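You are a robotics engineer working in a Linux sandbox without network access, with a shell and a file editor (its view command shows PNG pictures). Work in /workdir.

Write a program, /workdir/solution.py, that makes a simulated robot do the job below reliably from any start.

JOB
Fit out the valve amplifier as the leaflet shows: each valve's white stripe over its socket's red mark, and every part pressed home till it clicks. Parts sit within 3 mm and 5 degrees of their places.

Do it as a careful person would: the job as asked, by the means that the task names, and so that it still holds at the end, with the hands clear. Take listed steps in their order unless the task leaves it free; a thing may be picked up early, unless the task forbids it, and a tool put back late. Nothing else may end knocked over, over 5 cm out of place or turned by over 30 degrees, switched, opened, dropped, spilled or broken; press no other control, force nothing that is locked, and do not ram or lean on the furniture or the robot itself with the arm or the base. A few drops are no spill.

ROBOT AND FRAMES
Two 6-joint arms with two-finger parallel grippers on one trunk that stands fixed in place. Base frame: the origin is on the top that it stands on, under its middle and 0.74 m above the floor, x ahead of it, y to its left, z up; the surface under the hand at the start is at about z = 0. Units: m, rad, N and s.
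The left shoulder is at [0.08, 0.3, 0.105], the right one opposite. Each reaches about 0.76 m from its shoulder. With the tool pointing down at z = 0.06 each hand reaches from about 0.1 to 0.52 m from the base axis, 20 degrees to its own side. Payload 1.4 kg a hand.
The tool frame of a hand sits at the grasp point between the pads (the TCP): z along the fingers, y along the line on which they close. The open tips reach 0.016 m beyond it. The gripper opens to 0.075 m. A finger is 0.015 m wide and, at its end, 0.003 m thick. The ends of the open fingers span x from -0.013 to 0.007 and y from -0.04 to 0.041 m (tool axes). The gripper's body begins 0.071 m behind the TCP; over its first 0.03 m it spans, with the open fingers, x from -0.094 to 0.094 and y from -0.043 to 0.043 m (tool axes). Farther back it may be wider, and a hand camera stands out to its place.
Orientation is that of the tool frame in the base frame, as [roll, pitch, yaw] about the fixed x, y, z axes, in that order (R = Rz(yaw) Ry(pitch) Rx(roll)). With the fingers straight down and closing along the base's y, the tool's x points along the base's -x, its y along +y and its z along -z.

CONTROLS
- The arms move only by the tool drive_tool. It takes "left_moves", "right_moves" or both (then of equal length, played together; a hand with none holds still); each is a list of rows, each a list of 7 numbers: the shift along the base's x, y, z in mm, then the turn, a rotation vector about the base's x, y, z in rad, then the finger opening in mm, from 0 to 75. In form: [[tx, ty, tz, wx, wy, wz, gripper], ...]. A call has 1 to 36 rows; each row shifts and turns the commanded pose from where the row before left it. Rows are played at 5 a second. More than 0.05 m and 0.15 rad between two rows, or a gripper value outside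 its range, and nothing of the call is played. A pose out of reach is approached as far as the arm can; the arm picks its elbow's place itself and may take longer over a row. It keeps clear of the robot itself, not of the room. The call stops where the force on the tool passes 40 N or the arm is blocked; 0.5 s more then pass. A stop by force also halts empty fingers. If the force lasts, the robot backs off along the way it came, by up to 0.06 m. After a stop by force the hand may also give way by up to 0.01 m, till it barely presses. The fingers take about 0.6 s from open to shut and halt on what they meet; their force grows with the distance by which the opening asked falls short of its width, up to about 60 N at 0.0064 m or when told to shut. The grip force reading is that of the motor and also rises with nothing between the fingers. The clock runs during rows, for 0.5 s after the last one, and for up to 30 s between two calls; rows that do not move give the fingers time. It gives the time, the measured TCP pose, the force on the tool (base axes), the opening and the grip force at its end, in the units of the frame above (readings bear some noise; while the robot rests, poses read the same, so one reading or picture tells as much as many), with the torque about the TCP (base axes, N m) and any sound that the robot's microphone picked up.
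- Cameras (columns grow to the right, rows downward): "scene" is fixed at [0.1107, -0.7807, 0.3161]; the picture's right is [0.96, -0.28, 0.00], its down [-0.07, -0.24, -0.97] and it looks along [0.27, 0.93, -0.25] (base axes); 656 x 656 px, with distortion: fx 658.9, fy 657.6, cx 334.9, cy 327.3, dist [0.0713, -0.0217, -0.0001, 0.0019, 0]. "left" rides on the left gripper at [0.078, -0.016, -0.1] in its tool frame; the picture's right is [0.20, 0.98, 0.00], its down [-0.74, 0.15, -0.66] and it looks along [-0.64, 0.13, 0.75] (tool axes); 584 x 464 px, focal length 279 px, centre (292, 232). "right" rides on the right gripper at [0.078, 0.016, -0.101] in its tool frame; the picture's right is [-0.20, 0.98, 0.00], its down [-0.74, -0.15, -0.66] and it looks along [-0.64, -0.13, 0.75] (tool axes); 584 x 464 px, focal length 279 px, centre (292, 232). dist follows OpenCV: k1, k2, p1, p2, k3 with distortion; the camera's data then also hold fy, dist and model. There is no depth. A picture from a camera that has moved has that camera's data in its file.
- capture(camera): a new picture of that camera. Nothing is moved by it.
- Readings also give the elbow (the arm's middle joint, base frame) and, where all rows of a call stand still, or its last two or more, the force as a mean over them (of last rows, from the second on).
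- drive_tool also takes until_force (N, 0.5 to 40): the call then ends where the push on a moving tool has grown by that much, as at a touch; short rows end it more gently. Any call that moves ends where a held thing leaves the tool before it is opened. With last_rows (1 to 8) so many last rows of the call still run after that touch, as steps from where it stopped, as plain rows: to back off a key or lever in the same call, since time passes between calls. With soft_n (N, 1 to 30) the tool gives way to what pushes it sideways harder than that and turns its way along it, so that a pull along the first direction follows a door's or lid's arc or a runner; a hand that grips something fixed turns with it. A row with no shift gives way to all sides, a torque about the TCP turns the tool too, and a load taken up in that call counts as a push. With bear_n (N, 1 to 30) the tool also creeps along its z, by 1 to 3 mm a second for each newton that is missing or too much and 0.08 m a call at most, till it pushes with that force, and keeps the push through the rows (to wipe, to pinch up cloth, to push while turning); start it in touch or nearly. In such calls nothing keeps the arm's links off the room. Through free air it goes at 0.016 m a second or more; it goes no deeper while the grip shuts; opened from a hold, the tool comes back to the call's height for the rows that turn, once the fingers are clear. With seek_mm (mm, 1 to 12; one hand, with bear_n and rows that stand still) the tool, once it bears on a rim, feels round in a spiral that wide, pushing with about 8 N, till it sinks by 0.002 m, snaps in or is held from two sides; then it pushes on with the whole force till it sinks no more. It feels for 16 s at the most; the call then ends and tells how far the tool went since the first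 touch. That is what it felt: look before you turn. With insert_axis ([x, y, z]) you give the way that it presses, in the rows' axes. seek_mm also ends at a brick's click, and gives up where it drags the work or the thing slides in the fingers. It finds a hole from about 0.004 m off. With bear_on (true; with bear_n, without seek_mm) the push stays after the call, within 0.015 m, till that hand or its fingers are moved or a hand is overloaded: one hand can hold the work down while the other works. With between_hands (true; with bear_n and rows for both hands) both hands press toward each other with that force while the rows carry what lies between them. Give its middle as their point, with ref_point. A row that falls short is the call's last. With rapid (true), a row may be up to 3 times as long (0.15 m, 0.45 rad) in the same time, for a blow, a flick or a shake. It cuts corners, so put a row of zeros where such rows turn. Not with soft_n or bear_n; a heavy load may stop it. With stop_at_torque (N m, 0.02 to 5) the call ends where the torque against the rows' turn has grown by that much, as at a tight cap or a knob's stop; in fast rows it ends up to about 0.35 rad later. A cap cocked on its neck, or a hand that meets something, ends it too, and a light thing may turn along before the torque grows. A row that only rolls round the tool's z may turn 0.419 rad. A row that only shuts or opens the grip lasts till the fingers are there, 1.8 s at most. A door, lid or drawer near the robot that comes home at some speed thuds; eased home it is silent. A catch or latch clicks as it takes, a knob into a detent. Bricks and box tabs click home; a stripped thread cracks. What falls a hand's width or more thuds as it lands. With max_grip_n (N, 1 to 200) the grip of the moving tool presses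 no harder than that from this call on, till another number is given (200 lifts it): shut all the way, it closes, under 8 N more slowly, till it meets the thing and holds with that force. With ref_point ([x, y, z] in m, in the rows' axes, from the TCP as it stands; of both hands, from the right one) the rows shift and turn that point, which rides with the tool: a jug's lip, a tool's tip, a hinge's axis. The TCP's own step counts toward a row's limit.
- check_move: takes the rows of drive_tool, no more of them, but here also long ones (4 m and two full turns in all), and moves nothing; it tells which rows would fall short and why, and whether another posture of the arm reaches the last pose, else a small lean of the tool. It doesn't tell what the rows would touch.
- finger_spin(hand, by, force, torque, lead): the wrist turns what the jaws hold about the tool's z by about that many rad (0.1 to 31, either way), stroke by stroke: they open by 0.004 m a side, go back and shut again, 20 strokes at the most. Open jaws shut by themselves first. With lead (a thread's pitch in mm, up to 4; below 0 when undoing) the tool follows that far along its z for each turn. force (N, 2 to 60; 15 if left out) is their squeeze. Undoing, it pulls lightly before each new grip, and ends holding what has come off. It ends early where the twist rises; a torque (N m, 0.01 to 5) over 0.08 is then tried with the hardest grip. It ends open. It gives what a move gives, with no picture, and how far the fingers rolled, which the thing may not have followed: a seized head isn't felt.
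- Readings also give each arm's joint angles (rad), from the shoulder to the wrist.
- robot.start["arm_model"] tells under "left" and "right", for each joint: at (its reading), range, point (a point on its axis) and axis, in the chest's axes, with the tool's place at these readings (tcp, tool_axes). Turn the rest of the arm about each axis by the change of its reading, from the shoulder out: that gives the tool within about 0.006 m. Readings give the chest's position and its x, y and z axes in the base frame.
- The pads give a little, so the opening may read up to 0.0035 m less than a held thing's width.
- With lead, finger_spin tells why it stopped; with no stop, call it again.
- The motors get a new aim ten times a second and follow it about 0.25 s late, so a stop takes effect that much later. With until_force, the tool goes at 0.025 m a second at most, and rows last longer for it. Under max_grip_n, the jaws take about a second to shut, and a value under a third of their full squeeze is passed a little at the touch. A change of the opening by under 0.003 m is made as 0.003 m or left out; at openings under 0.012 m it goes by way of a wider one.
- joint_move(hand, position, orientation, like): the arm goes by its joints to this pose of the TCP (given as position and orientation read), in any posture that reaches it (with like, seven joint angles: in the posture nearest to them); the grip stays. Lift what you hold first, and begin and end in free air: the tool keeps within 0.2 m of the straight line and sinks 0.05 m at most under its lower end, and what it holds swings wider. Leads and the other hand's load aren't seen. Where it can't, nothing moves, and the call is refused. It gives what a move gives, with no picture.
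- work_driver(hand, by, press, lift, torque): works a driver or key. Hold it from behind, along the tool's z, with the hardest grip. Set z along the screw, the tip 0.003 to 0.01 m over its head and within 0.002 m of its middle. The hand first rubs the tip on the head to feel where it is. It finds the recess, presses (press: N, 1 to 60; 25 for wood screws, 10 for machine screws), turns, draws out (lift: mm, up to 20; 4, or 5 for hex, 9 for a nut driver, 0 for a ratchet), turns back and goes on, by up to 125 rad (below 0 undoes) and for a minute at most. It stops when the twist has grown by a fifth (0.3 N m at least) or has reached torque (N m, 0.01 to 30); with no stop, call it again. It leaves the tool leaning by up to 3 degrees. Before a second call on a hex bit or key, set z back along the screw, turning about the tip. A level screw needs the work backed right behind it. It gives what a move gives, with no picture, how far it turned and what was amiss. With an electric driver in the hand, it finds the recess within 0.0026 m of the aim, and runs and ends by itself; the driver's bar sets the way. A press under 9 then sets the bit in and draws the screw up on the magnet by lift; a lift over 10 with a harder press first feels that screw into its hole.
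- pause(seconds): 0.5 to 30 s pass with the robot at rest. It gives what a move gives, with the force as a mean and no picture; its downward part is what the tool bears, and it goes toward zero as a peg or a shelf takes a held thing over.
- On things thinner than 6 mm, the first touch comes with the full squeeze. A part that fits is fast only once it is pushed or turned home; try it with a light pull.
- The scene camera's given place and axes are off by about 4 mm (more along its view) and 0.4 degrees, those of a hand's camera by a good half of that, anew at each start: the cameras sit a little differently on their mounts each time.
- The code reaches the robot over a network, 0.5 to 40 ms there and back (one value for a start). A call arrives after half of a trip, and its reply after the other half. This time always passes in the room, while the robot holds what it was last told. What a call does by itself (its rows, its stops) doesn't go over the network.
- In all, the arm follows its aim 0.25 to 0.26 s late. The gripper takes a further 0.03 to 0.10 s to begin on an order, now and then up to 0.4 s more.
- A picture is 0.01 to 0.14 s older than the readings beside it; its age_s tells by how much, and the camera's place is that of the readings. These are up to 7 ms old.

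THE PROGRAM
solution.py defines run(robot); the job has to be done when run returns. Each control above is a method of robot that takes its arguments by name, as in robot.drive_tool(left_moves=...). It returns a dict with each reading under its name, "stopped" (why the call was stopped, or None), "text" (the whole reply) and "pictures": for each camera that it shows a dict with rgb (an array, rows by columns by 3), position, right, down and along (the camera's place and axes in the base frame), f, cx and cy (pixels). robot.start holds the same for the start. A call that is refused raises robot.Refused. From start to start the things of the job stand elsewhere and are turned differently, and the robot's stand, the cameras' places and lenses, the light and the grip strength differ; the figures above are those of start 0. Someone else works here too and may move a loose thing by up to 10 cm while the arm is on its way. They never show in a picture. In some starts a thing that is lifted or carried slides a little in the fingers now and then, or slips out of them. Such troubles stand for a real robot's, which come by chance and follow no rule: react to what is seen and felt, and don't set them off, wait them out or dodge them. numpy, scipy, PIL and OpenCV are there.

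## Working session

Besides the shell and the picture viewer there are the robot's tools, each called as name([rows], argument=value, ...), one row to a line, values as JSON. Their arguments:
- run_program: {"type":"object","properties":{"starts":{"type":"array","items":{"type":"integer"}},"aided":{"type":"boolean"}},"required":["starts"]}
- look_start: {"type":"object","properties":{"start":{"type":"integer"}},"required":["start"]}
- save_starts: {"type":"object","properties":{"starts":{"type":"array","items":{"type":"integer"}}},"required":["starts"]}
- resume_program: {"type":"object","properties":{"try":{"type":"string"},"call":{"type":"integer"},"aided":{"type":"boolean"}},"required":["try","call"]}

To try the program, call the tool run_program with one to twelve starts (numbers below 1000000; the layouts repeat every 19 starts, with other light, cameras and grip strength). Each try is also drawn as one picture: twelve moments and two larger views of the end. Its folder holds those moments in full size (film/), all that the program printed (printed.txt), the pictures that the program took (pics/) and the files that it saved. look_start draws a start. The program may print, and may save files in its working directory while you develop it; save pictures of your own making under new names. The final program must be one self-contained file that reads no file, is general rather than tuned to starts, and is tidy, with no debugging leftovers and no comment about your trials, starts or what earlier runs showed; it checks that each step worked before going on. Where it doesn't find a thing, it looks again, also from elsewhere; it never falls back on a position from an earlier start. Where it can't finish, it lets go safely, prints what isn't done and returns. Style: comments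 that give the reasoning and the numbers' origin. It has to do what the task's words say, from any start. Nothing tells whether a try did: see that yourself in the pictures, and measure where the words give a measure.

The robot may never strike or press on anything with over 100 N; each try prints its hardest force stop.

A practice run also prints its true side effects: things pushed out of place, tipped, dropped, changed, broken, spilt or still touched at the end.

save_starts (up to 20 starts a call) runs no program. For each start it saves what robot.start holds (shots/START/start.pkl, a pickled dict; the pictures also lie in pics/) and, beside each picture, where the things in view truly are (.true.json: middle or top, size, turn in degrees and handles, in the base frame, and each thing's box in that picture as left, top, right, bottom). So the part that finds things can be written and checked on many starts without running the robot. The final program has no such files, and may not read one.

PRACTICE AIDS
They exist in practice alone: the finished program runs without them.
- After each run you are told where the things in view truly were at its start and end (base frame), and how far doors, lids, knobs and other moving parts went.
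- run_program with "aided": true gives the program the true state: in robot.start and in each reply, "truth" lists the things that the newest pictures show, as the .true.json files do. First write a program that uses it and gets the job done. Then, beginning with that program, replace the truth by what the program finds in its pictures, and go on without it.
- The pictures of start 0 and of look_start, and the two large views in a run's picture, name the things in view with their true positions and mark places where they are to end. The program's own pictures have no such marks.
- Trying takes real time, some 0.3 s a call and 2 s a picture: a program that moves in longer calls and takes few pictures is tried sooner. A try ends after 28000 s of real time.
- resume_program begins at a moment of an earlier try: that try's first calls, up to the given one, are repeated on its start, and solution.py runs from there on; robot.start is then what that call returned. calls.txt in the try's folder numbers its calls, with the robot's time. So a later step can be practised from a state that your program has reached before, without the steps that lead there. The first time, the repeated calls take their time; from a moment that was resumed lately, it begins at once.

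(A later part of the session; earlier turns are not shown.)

```bash
cd /workdir && ls -la src exp && wc -l src/* && cat exp/build.py && cat exp/dev.py
```

```text
exp:
total 212
drwxr-xr-x 2 agent agent 4096 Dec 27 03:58 .
drwxr-xr-x 9 agent agent 4096 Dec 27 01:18 ..
-rw-r--r-- 1 agent agent 1896 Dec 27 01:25 armerr.py
-rw-r--r-- 1 agent agent 1352 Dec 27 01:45 armerr2.py
-rw-r--r-- 1 agent agent 4236 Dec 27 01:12 ba.py
-rw-r--r-- 1 agent agent 4208 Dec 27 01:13 base.py
-rw-r--r-- 1 agent agent  226 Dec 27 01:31 build.py
-rw-r--r-- 1 agent agent 5052 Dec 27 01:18 cal_amp.py
-rw-r--r-- 1 agent agent 4177 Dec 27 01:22 cal_amp2.py
-rw-r--r-- 1 agent agent 2425 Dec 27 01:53 cal_finger.py
-rw-r--r-- 1 agent agent 2734 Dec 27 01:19 cal_parts.py
-rw-r--r-- 1 agent agent 3209 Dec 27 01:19 cal_parts2.py
-rw-r--r-- 1 agent agent 2067 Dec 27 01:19 calib.py
-rw-r--r-- 1 agent agent 6108 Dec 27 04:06 dev.py
-rw-r--r-- 1 agent agent 3070 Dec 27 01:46 e1.py
-rw-r--r-- 1 agent agent 1458 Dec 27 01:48 e2.py
-rw-r--r-- 1 agent agent 1213 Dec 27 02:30 e3.py
-rw-r--r-- 1 agent agent 1036 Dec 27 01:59 e4.py
-rw-r--r-- 1 agent agent  909 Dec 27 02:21 e5.py
-rw-r--r-- 1 agent agent 1055 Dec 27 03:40 e6.py
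-rw-r--r-- 1 agent agent 1224 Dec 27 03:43 e7.py
-rw-r--r-- 1 agent agent  977 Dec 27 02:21 fr.py
-rw-r--r-- 1 agent agent  738 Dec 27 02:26 fr2.py
-rw-r--r-- 1 agent agent 1357 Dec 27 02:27 fr3.py
-rw-r--r-- 1 agent agent 1325 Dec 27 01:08 kin.py
-rw-r--r-- 1 agent agent 1632 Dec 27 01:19 lib.py
-rw-r--r-- 1 agent agent  812 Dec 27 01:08 mont.py
-rw-r--r-- 1 agent agent 1000 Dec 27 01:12 ortho.py
-rw-r--r-- 1 agent agent  494 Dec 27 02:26 plot.py
-rw-r--r-- 1 agent agent 1533 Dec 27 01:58 rp1.py
-rw-r--r-- 1 agent agent 1735 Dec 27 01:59 rp2.py
-rw-r--r-- 1 agent agent 1458 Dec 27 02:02 rp3.py
-rw-r--r-- 1 agent agent 1577 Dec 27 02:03 rp4.py
-rw-r--r-- 1 agent agent 2468 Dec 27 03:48 rp5.py
-rw-r--r-- 1 agent agent 1519 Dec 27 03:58 rp6.py
-rw-r--r-- 1 agent agent  958 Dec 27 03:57 rp7.py
-rw-r--r-- 1 agent agent  923 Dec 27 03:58 rp8.py
-rwxr-xr-x 1 agent agent  190 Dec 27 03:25 show.sh
-rw-r--r-- 1 agent agent 2120 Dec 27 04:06 sim.py
-rw-r--r-- 1 agent agent 1249 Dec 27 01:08 t1.py
-rw-r--r-- 1 agent agent 1250 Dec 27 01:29 t2.py
-rw-r--r-- 1 agent agent  721 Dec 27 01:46 t3.py
-rw-r--r-- 1 agent agent  992 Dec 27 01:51 t4.py
-rw-r--r-- 1 agent agent  657 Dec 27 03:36 t5.py
-rw-r--r-- 1 agent agent  954 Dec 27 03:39 t6.py
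-rw-r--r-- 1 agent agent 1143 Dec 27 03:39 t7.py
-rw-r--r-- 1 agent agent  693 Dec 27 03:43 t8.py
-rw-r--r-- 1 agent agent  718 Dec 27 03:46 t9.py

src:
total 140
drwxr-xr-x 2 agent agent  4096 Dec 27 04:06 .
drwxr-xr-x 9 agent agent  4096 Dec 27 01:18 ..
-rw-r--r-- 1 agent agent  4674 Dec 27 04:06 a_geometry.py
-rw-r--r-- 1 agent agent 12614 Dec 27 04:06 b_edges.py
-rw-r--r-- 1 agent agent  2669 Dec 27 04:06 b_maps.py
-rw-r--r-- 1 agent agent  2536 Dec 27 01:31 c_hand.py
-rw-r--r-- 1 agent agent  8987 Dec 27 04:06 d_things.py
-rw-r--r-- 1 agent agent  4073 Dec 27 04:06 e_belief.py
-rw-r--r-- 1 agent agent  4213 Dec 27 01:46 f_chain.py
-rw-r--r-- 1 agent agent  9881 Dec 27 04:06 g_arm.py
-rw-r--r-- 1 agent agent  4953 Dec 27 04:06 h_cell.py
-rw-r--r-- 1 agent agent  6475 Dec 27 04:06 i_plan.py
-rw-r--r-- 1 agent agent  4986 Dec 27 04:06 j_grasp.py
-rw-r--r-- 1 agent agent  2607 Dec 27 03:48 j_views.py
-rw-r--r-- 1 agent agent 12668 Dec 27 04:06 k_search.py
-rw-r--r-- 1 agent agent  5619 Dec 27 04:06 l_task.py
-rw-r--r-- 1 agent agent  6244 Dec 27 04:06 m_seat.py
-rw-r--r-- 1 agent agent  3157 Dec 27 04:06 n_job.py
  156 src/a_geometry.py
  250 src/b_edges.py
   46 src/b_maps.py
   49 src/c_hand.py
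  168 src/d_things.py
   96 src/e_belief.py
   87 src/f_chain.py
  193 src/g_arm.py
  123 src/h_cell.py
  120 src/i_plan.py
   96 src/j_grasp.py
   48 src/j_views.py
  227 src/k_search.py
  133 src/l_task.py
  132 src/m_seat.py
   76 src/n_job.py
 2000 total
import glob,sys
src=''.join(open(f).read() for f in sorted(glob.glob('/workdir/src/[a-z]_*.py')))
for f in sys.argv[1:]: src+='\n\n'+open(f).read()
open('/workdir/solution.py','w').write(src)
compile(src,'solution.py','exec')
import pickle, time as _time, traceback
np.set_printoptions(precision=1,suppress=True,linewidth=200)
_LOG=open('log.txt','w')
def say(*a): print(*a,file=_LOG,flush=True)
def overlay(picture,items,S=2,gamma=0.7):
    im=cv2.resize(((picture.rgb[...,::-1]/255)**gamma*255).astype(np.uint8),None,fx=S,fy=S,interpolation=cv2.INTER_CUBIC)
    for table,place in items:
        s=EdgeSearch(picture,table,place,3)
        if not len(s.points): continue
        gap,tr=s.pull(s.shift(place),0.8)
        for p,t in zip(s.pixels,tr):
            cv2.circle(im,tuple(np.rint(((p+0.5)*S-0.5)*8).astype(int)),8,(0,255,0) if t>0.6 else (0,0,255),-1,cv2.LINE_AA,3)
    return np.ascontiguousarray(im[::-1,::-1])
U6=np.array([1e3]*3+[57.3]*3)
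class Spy:
    def __init__(s,robot): s.r=robot; s.Refused=robot.Refused; s.start=robot.start; s.n=0; s.truth=robot.start.get('truth'); s.pics=[]; s.calls=[]; s.last=robot.start
    def __getattr__(s,name):
        def call(**k):
            r=getattr(s.r,name)(**k); s.n+=1
            if r.get('truth'): s.truth=r['truth']
            s.calls.append((name,k,r))
            if name=='capture': s.pics.append((s.n,k['camera'],r,s.last))
            else:
                s.last=r
                h='left' if 'left_moves' in k or k.get('hand')=='left' else 'right'
                extra={a:b for a,b in r.items() if not a.startswith(('left_','right_','chest')) and 'joints allow' not in a and a not in('text','time','truth','pictures','stops so far') and b}
                say('  #%d'%s.n,h[0],len(k.get(h+'_moves',[])),np.array(r[h+'_position'])*1e3,'F',np.array(r.get(h+'_mean force',r[h+'_wrist_force'])),'w%.1f'%(r[h+'_gripper_width']*1e3),extra or '')
            return r
        return call
    def save(s): pickle.dump(s.pics,open('log.pkl','wb')); pickle.dump([(n,k,r) for n,k,r in s.calls if n!='capture'],open('moves.pkl','wb'))
NAMES={'amplifier':'valve amplifier','large valve':'large valve','small valve':'small valve','guard':'valve guard','shield can':'shield can','brass knob':'balance knob','silver knob':'volume knob'}
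def true_place(t,kind):
    z=t['foot_top_z'][0]+(0.014 if isinstance(kind,Valve) else 0)
    return upright(*t['centre'][:2],z,t['yaw']*DEG)
def truth_of(cell,thing):
    c=[t for t in cell.robot.truth or [] if t['name']==NAMES.get(thing.kind.name)]
    if not c: return None
    return min(c,key=lambda t: length(np.array(t['centre'][:2])-thing.place()[:2,3]))
def fmt(P): return '%s y%.1f l%.1f'%(P[:3,3]*1e3,yaw_of(P)/DEG,lean_of(P)/DEG)
def from_truth(cell):
    out={}
    for kind in (AMPLIFIER,LARGE_VALVE,SMALL_VALVE,GUARD,CAN,BRASS_KNOB,SILVER_KNOB):
        out[kind]=[cell.add(kind,true_place(t,kind),spread_of(np.array([0.4,0.4,0.4]),np.array([0.2,0.2,1 if kind is not GUARD else 3]))) for t in sorted(cell.robot.truth,key=lambda t:t['centre'][0]) if t['name']==NAMES[kind.name]]
    return out
#HOOKS
def hook(owner,name,after=None,before=None):
    old=owner[name] if isinstance(owner,dict) else getattr(owner,name)
    def new(*a,**k):
        if before: before(*a,**k)
        r=old(*a,**k)
        if after: after(r,*a,**k)
        return r
    if isinstance(owner,dict): owner[name]=new
    else: setattr(owner,name,new)
G=globals(); DEV={}
def _pre(cell,p,t,*a,**k): DEV['was']=inverse(p.camera())@t.place(); DEV['cell']=cell
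def _m(f,cell,p,t,*a,**k):
    tr=truth_of(cell,t) if t.kind.name in NAMES else None
    rel=''; step=DEV.get('step')
    if isinstance(t.bearer,Arm) and step is not None:
        rel='rel '+fmt(inverse(cell.amplifier.place()@step.seat)@t.place())
        ta=truth_of(cell,cell.amplifier)
        if ta: DEV['amp']=true_place(ta,AMPLIFIER)
        if tr and 'amp' in DEV: rel+=' T '+str((inverse(DEV['amp']@step.seat)@true_place(tr,t.kind))[:3,3]*1e3)+' y%.0f l%s'%(wrap(tr['yaw']*DEG-yaw_of(DEV['amp']))/DEG,tr['tilt'])
    elif tr: rel=fmt(t.place())+' | T %s %s %s'%(np.rint(np.array(tr['centre'][:2]+tr['foot_top_z'][:1])*1e3),tr['yaw'],tr['tilt'])
    else: rel=fmt(t.place())
    if f.found>0: say('  see #%d'%p.n,p.arm.side[0],t.kind.name[:9],'%.2f %.0f'%(f.share,f.found),'' if f.good else 'BAD','sur',step_between(DEV['was'],f.place)*U6,rel)
    p.items=getattr(p,'items',[])+[(cell.outline(t.kind,t.place(),p.neighbour,t)(inverse(f.place)[:3,3]),f.place)]
    if DEV.get('shown') is not None and DEV['shown'] is not p: flush()
    DEV['shown']=p
def flush():
    p=DEV.get('shown')
    if p is not None: cv2.imwrite('ov_%03d.jpg'%p.n,overlay(p,p.items))
hook(Cell,'measure',_m,_pre)
hook(Shot,'__init__',lambda r,s,cell,arm:setattr(s,'n',cell.robot.n))
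hook(Cell,'find_fingers',lambda r,c,a:say('fingers',a.side,r))
hook(G,'fit_part',before=lambda cell,step:(DEV.update(step=step),say('=====',step.name,'t=%.0f'%cell.state['time'])))
hook(G,'take',before=lambda cell,thing,step,g,**k:say('== take',g.arm.side,'cost %.1f tilt %.0f heading %.0f put %.0f'%(g.cost,g.tilt/DEG,g.heading/DEG,g.put_heading/DEG)))
hook(G,'twist',before=lambda cell,v,step,angle,g:say('== twist',angle/DEG))
hook(G,'bare_spots',lambda r,cell:say('== relay spots',len(r),r[:4,:2].ravel()*1e3))
hook(G,'side_view',lambda r,*a:r is None and say('== no helper'))
hook(G,'amplifier_in',lambda r,c,p:say('== amp',None if r is None else fmt(r)))
hook(G,'stripe_in',lambda r,c,p,v:r[0]>0.1 and say('  stripe #%d'%p.n,v.kind.name[:5],'%.0f %.2f %.0f'%(v.place()[0,3]*1e3,r[0],wrap(r[1])/DEG)))
def _ev(r,s,kind):
    i=np.unravel_index(np.argmax(r),r.shape); say('  evid',kind.name[:6],len(s.pictures),'%.2f'%r[i],s.grid[i][:2]*1e3)
hook(Search,'evidence',_ev)
hook(Seating,'note_rim',before=lambda s:say('   rim',fmt(s.offset()),'depth %.1f'%(s.depth()*1e3)))
hook(Seating,'enter',lambda r,s:say('   in',fmt(s.offset()),'depth %.1f'%(s.depth()*1e3)))
hook(Seating,'regrip',before=lambda s:say('== regrip'))
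hook(Trouble,'__init__',before=lambda s,*a:say('== TROUBLE',a,[f.name for f in traceback.extract_stack()[4:-2] if f.name!='new']))
_run=run
def run(robot):
    robot=Spy(robot); t=_time.process_time()
    try: _run(robot)
    finally:
        robot.save(); flush(); say('== cpu %.0f'%(_time.process_time()-t))
```

```bash
cd /workdir && cat src/a_geometry.py src/b_edges.py
```

```text
import math

import cv2
import numpy as np
from scipy.spatial.transform import Rotation

MM = 0.001
DEG = math.pi / 180
UP = np.array([0.0, 0.0, 1.0])


# ---------------------------------------------------------------- geometry
# A pose is a 4 x 4 matrix that takes a thing's own coordinates to its parent's.

def pose(position=(0, 0, 0), turn=None):
    out = np.eye(4)
    out[:3, 3] = position
    if turn is not None:
        out[:3, :3] = turn
    return out


def inverse(a):
    return pose(-a[:3, :3].T @ a[:3, 3], a[:3, :3].T)


def apply(a, points):
    return np.asarray(points) @ a[:3, :3].T + a[:3, 3]


def turn_by(vector):
    return cv2.Rodrigues(np.array(vector, float))[0]


def turn_vector(turn):
    return Rotation.from_matrix(turn).as_rotvec()


def about_z(angle):
    return turn_by([0, 0, angle])


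def upright(x, y, z=0.0, yaw=0.0):
    return pose([x, y, z], about_z(yaw))


def raised(a, by):
    return pose(by * UP) @ a


def yaw_of(a):
    return math.atan2(a[1, 0] - a[0, 1], a[0, 0] + a[1, 1])


def lean_of(a):
    return math.acos(min(1.0, a[2, 2]))


def wrap(angle):
    return (angle + math.pi) % (2 * math.pi) - math.pi


def length(v):
    return np.linalg.norm(v, axis=-1)


def unit(v):
    return v / np.maximum(length(v), 1e-12)[..., None]


def nudge(step):
    """The pose that shifts by step[:3] and turns by the rotation vector step[3:]."""
    return pose(step[:3], turn_by(step[3:]))


def step_between(a, b):
    """The step, in a's own axes, for which a @ nudge(step) is b."""
    d = inverse(a) @ b
    return np.r_[d[:3, 3], turn_vector(d[:3, :3])]


class Solid:
    """An upright cylinder (one half width) or box (two) standing on the origin of its pose."""

    def __init__(self, place, half, height):
        self.place, self.half, self.height = place, np.atleast_1d(half), height

    def moved(self, by):
        return Solid(by @ self.place, self.half, self.height)

    def middle(self):
        return apply(self.place, self.height / 2 * UP)

    def size(self):
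        """How far it reaches from its middle."""
        return math.hypot(*self.half, self.height / 2)

    def distance(self, points):
        p = (points - self.place[:3, 3]) @ self.place[:3, :3]
        rise = np.abs(p[..., 2] - self.height / 2) - self.height / 2
        if len(self.half) == 1:
            over = np.stack([np.hypot(p[..., 0], p[..., 1]) - self.half[0], rise], -1)
        else:
            over = np.concatenate([np.abs(p[..., :2]) - self.half, rise[..., None]], -1)
        return length(np.maximum(over, 0)) + np.minimum(over.max(-1), 0)

    def hides(self, eye, points):
        """Which points lie behind the solid. One on its near surface does not."""
        back = inverse(self.place)
        start = apply(back, eye)
        ray = apply(back, points) - start
        ray = np.where(np.abs(ray) < 1e-9, 1e-9, ray)
        spans = [(-start[2] / ray[:, 2], (self.height - start[2]) / ray[:, 2])]
        if len(self.half) == 1:
            a, b = (ray[:, :2] ** 2).sum(1), ray[:, :2] @ start[:2]
            root = np.sqrt(np.maximum(b * b - a * (start[:2] @ start[:2] - self.half[0] ** 2), 0))
            spans.append(((-b - root) / a, (-b + root) / a))
        else:
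            spans += [((-self.half[i] - start[i]) / ray[:, i], (self.half[i] - start[i]) / ray[:, i])
                      for i in (0, 1)]
        enter = np.maximum(np.max([np.minimum(*s) for s in spans], 0), 0)
        leave = np.minimum(np.min([np.maximum(*s) for s in spans], 0), 1)
        return (leave - enter) * length(ray) > 1.5 * MM


class Balls:
    """Something of an awkward shape, such as an arm, filled with balls."""

    def __init__(self, centres, radii):
        self.centres, self.radii = centres, radii

    def moved(self, by):
        return Balls(apply(by, self.centres), self.radii)

    def hides(self, eye, points):
        ray, ahead = points - eye, self.centres - eye
        reach = length(ray)
        along = np.clip(ahead @ (ray / reach[:, None]).T, 0, reach)
        aside = (ahead ** 2).sum(1)[:, None] - 2 * along * (ahead @ (ray / reach[:, None]).T) + along ** 2
        return (aside < self.radii[:, None] ** 2).any(0)


def cylinder(x, y, radius, low, high):
    """In millimetres, as are the other shapes of the things."""
    return Solid(upright(x * MM, y * MM, low * MM), radius * MM, (high - low) * MM)


def box(x, y, half_x, half_y, low, high):
    return Solid(upright(x * MM, y * MM, low * MM), [half_x * MM, half_y * MM], (high - low) * MM)


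def hidden(solids, eye, points):
    out = np.zeros(len(points), bool)
    for solid in solids:
        out |= solid.hides(eye, points)
    return out


# ---------------------------------------------------------------- fitting shapes to pictures
# The arms' readings are some millimetres and degrees off, but a hand's camera is rigid with its
# fingers. So whatever has to be exact is measured from that camera, by laying the known outline
# of a thing over the edges in the picture.

# What the inner side of an edge has more of than the outer side, as weights on red, green, blue.
ANY = np.zeros(3)
LIGHT = np.array([1, 1, 1]) / 3
DARK = -LIGHT
RED = np.array([1, -0.7, -0.3])
BLUE = np.array([-0.8, -0.2, 1])
YELLOW = np.array([0.6, 0.4, -1])
BRASS = np.array([0.6, 0.1, -1.2])


class Outline:
    """Points on the edges of a thing as seen from an eye, in the thing's own frame.

    Each has the normal of the plane through the eye and the edge, pointing to the outer side,
    the colour of the inner side and a weight. Shapes are given in millimetres.
    """

    def __init__(self, eye):
        self.eye, self.rows = np.asarray(eye) / MM, []

    def add(self, points, normals, colour, weight):
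        n = len(points)
        self.rows.append(np.c_[points * MM, unit(normals), np.tile(colour, (n, 1)), np.full(n, weight)])

    def curve(self, points, tangents, outward, colour, weight):
        normals = np.cross(tangents, points - self.eye)
        self.add(points, normals * np.sign((normals * outward).sum(-1))[:, None], colour, weight)

    def line(self, a, b, outward, colour=ANY, weight=1.0, pitch=3.0):
        a, b = np.array(a, float), np.array(b, float)
        n = max(2, int(length(b - a) / pitch))
        self.curve(a + np.outer((np.arange(n) + 0.5) / n, b - a), b - a, outward, colour, weight)

    def ring(self, centre, radius, colour=ANY, weight=1.0, half=None, pitch=2.0):
        """A level circle; half is "near" or "far" for a rim whose other half is another edge."""
        n = max(10, int(2 * math.pi * radius / pitch))
        angle = 2 * math.pi * (np.arange(n) + 0.5) / n
        out = np.c_[np.cos(angle), np.sin(angle), np.zeros(n)]
        if half:
            facing = out @ (self.eye - centre) > radius
            out = out[facing == (half == "near")]
        self.curve(centre + radius * out, np.cross(UP, out), out, colour, weight)

    def bore(self, low, high, radius, colour):
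        """The outline of what is seen through an upright tube about the origin, from above."""
        for z, other, half in ((low, high, "far"), (high, low, "near")):
            self.ring(np.array([0.0, 0.0, z]), radius, colour, half=half)
            rim = self.rows[-1][:, :3] / MM
            passes = self.eye + (rim - self.eye) * (other - self.eye[2]) / (z - self.eye[2])
            self.rows[-1] = self.rows[-1][length(passes[:, :2]) < radius]

    def flanks(self, centre, profile, colour=ANY, weight=1.0, pitch=2.0):
        """The two sides of a turned shape, whose profile is a list of (height, radius)."""
        eye = self.eye - [*centre, 0]
        for (z0, r0), (z1, r1) in zip(profile, profile[1:]):
            n = max(1, int(math.hypot(z1 - z0, r1 - r0) / pitch))
            share = (np.arange(n) + 0.5) / n
            z, r, slope = z0 + share * (z1 - z0), r0 + share * (r1 - r0), (r1 - r0) / (z1 - z0)
            cosine = (r - slope * (z - eye[2])) / max(math.hypot(eye[0], eye[1]), 1e-6)
            seen = np.abs(cosine) < 1
            z, r = z[seen], r[seen]
            for side in (-1, 1):
                angle = math.atan2(eye[1], eye[0]) + side * np.arccos(cosine[seen])
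                c, s = np.cos(angle), np.sin(angle)
                self.add(np.c_[centre[0] + r * c, centre[1] + r * s, z],
                         np.c_[c, s, np.full(len(z), -slope)], colour, weight)

    def table(self, solids=()):
        """Rows of point, normal, colour and weight, less those behind the solids."""
        rows = np.vstack(self.rows)
        return rows[~hidden(solids, self.eye * MM, rows[:, :3])]


class Picture:
    def __init__(self, data):
        self.rgb = data["rgb"].astype(np.float32)
        self.smooth = cv2.GaussianBlur(self.rgb, (0, 0), 0.7)
        self.height, self.width = self.rgb.shape[:2]
        self.focal = np.array([data["f"], data.get("fy", data["f"])])
        self.centre = np.array([data["cx"], data["cy"]]) - 0.5
        self.bend = np.asarray(data.get("dist", [0, 0]))[:2]
        axes = Rotation.from_matrix(np.array([data["right"], data["down"], data["along"]]).T)
        self.read = pose(data["position"], axes.as_matrix())
        self.open = np.ones((self.height, self.width), np.uint8)

    def pixels(self, points):
        """Where points, given in the camera's frame, show; far outside for those behind it."""
        depth = points[..., 2:]
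        flat = np.clip(points[..., :2] / np.maximum(depth, 1e-6), -1.5, 1.5)
        r2 = (flat ** 2).sum(-1, keepdims=True)
        flat = flat * (1 + self.bend[0] * r2 + self.bend[1] * r2 ** 2)
        return np.where(depth > 0.01, flat * self.focal + self.centre, -999.0)

    def rays(self, pixels):
        flat = bent = (np.asarray(pixels, float) - self.centre) / self.focal
        for _ in range(4):
            r2 = (flat ** 2).sum(-1, keepdims=True)
            flat = bent / (1 + self.bend[0] * r2 + self.bend[1] * r2 ** 2)
        return np.concatenate([flat, np.ones_like(flat[..., :1])], -1)

    def shows(self, pixels, border=4):
        x, y = np.rint(pixels[..., 0]).astype(int), np.rint(pixels[..., 1]).astype(int)
        inside = (x >= border) & (y >= border) & (x < self.width - border) & (y < self.height - border)
        return inside & (self.open[np.clip(y, 0, self.height - 1), np.clip(x, 0, self.width - 1)] > 0)

    def sample(self, pixels, image=None):
        image = self.smooth if image is None else image
        count = pixels[..., 0].size
        grid = np.zeros((-(-count // 256) * 256 + 256, 2), np.float32)
        grid[:count] = pixels.reshape(-1, 2)
        out = cv2.remap(image, grid.reshape(-1, 256, 2), None, cv2.INTER_LINEAR,
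                        borderMode=cv2.BORDER_REPLICATE)
        return out.reshape(len(grid), -1)[:count].reshape(pixels.shape[:-1] + image.shape[2:])


class EdgeSearch:
    """The edges that a picture shows across an outline, within reach pixels of each of its points."""

    STEP = 0.5

    def __init__(self, picture, table, place, reach):
        pixels = picture.pixels(apply(place, table[:, :3]))
        seen = picture.shows(pixels)
        table, self.pixels = table[seen], pixels[seen]
        self.picture, self.points, self.weight = picture, table[:, :3], table[:, 9]
        self.normals = unit((table[:, 3:6] @ place[:3, :3].T)[:, :2])
        count = int(reach / self.STEP) + 3
        self.offsets = self.STEP * np.arange(-count, count + 1)
        across = self.pixels[:, None] + self.offsets[:, None] * self.normals[:, None]
        along = (self.normals[:, ::-1] * [0.8, -0.8])[:, None]
        colours = sum(picture.sample(across + k * along) for k in (-1, 0, 1)) / 3
        fall = colours[:, :-2] - colours[:, 2:]
        keyed = (fall * table[:, None, 6:9]).sum(-1)
        free = ~table[:, 6:9].any(1)
        keyed[free] = length(fall[free]) / math.sqrt(3)
        self.offsets = self.offsets[1:-1]
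        left, mid, right = keyed[:, :-2], keyed[:, 1:-1], keyed[:, 2:]
        peak = (mid > left) & (mid >= right) & picture.shows(across[:, 2:-2], 1)
        # Contrast counts against the brightness there, so that shade does not matter; it levels
        # off, so that one glaring edge does not outvote the right one.
        contrast = np.maximum(mid / (colours[:, 2:-2].mean(-1) + 40) - 0.012, 0) * peak
        strength = contrast ** 2 / (contrast ** 2 + 0.04 ** 2) * (1 + np.minimum(contrast, 0.3))
        exact = self.offsets[1:-1] + self.STEP * (right - left) / np.maximum(2 * (2 * mid - left - right), 1e-6)
        best = np.argsort(-strength, axis=1)[:, :2 + int(reach / 2)]
        self.strength = np.take_along_axis(strength, best, 1)
        self.found = np.take_along_axis(np.clip(exact, -99, 99), best, 1)

    def shift(self, place):
        return ((self.picture.pixels(apply(place, self.points)) - self.pixels) * self.normals).sum(1)

    def pull(self, shift, blur):
        """For each point, how far off its likeliest edges lie, and how far to trust that (0 to 1)."""
        gap = self.found - shift[:, None]
        votes = self.strength * np.exp(-0.5 * (gap / blur) ** 2)
        total = votes.sum(1)
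        return (votes * gap).sum(1) / np.maximum(total, 1e-9), total / (total + 0.15)

    def slopes(self, place):
        """How each point's shift grows with a nudge of the thing."""
        p = apply(place, self.points)
        flat = self.normals * self.picture.focal / p[:, 2:]
        push = np.c_[flat, -(flat * p[:, :2]).sum(1) / p[:, 2]] @ place[:3, :3]
        return np.c_[push, np.cross(self.points, push)]

    def score(self, shift, blur):
        votes = self.strength * np.exp(-0.5 * ((self.found - shift[..., None]) / blur) ** 2)
        return np.minimum(votes.max(-1), 1) @ self.weight


class Fit:
    """A thing's pose in a camera's frame and what the edges alone tell of a nudge of it.

    found is the weight of the outline that lies on edges, share its part of all that is in view.
    """

    def __init__(self, place, information=None, drive=None, found=0.0, expected=1.0):
        self.place, self.information, self.drive = place, information, drive
        self.found, self.expected, self.share = found, expected, found / expected
        # True fits have shares of 0.5 to 0.9; an outline laid on other things has up to 0.35.
        self.good = self.share >= 0.4 and found >= 12


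# The edges' errors are not independent, so each is counted as if it were this many pixels off.
EDGE_NOISE = 1.0


def fit_outline(picture, outline, start, spread, prior=None, blurs=(3.0, 1.5, 0.8, 0.6)):
    """Moves a thing from start till its outline lies on the picture's edges.

    outline(eye) gives the table of edges. The prior pose (start, if none) with its covariance
    holds what the picture leaves open.
    """
    place, prior = start, start if prior is None else prior
    stiffness = np.linalg.inv(spread)
    for blur in blurs:
        search = EdgeSearch(picture, outline(inverse(place)[:3, 3]), place, 2.5 * blur + 1)
        if len(search.points) < 8:
            return Fit(start)
        for _ in range(5):
            gap, trust = search.pull(search.shift(place), blur)
            slopes = search.slopes(place)
            weight = search.weight * trust / max(EDGE_NOISE, blur) ** 2
            information, drive = slopes.T @ (weight[:, None] * slopes), slopes.T @ (weight * gap)
            step = np.linalg.solve(information + stiffness, drive + stiffness @ step_between(place, prior))
            place = place @ nudge(step)
    return Fit(place, information, drive - information @ step,
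               search.score(search.shift(place), 0.8), search.weight.sum())


def search_outline(picture, outline, start, spread, tries=3):
    """Like fit_outline, for a start that may be farther off than the edges are apart.

    Poses are drawn from the prior, scored against the edges, and the best few are fitted.
    """
    table = outline(inverse(start)[:3, 3])
    table = table[::1 + len(table) // 250]
    probe = EdgeSearch(picture, table, start, 1)
    if len(probe.points) < 8:
        return Fit(start)
    root = np.linalg.cholesky(spread)
    reach = float(np.clip(2.5 * np.median(length(probe.slopes(start) @ root)), 4, 30))
    search = EdgeSearch(picture, table, start, reach)
    slopes = search.slopes(start) @ root
    draws = np.random.default_rng(0).normal(size=(1500, 6))
    draws[0] = 0
    shifts = draws @ slopes.T
    scores = search.score(shifts, max(1.2, reach / 12)) / search.weight.sum() - 0.002 * (draws ** 2).sum(1)
    fits = []
    for _ in range(tries):
        best = int(np.argmax(scores))
        fits.append(fit_outline(picture, outline, start @ nudge(root @ draws[best]), spread, start,
                                (2.0, 1.2, 0.8, 0.6)))
        scores[np.abs(shifts - shifts[best]).mean(1) < max(1.5, reach / 10)] = -1
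    return max(fits, key=lambda fit: fit.found * fit.share)


def spread_of(shift, turn, about=(0, 0, 0), axes=np.eye(3)):
    """The covariance of a nudge, from deviations in millimetres and degrees.

    Each is one number, or three for the given axes; the turns are about the given point.
    """
    carry = np.block([[axes, np.cross(np.eye(3), about) @ axes], [np.zeros((3, 3)), axes]])
    return carry @ np.diag(np.r_[np.ones(3) * shift * MM, np.ones(3) * turn * DEG] ** 2) @ carry.T
```

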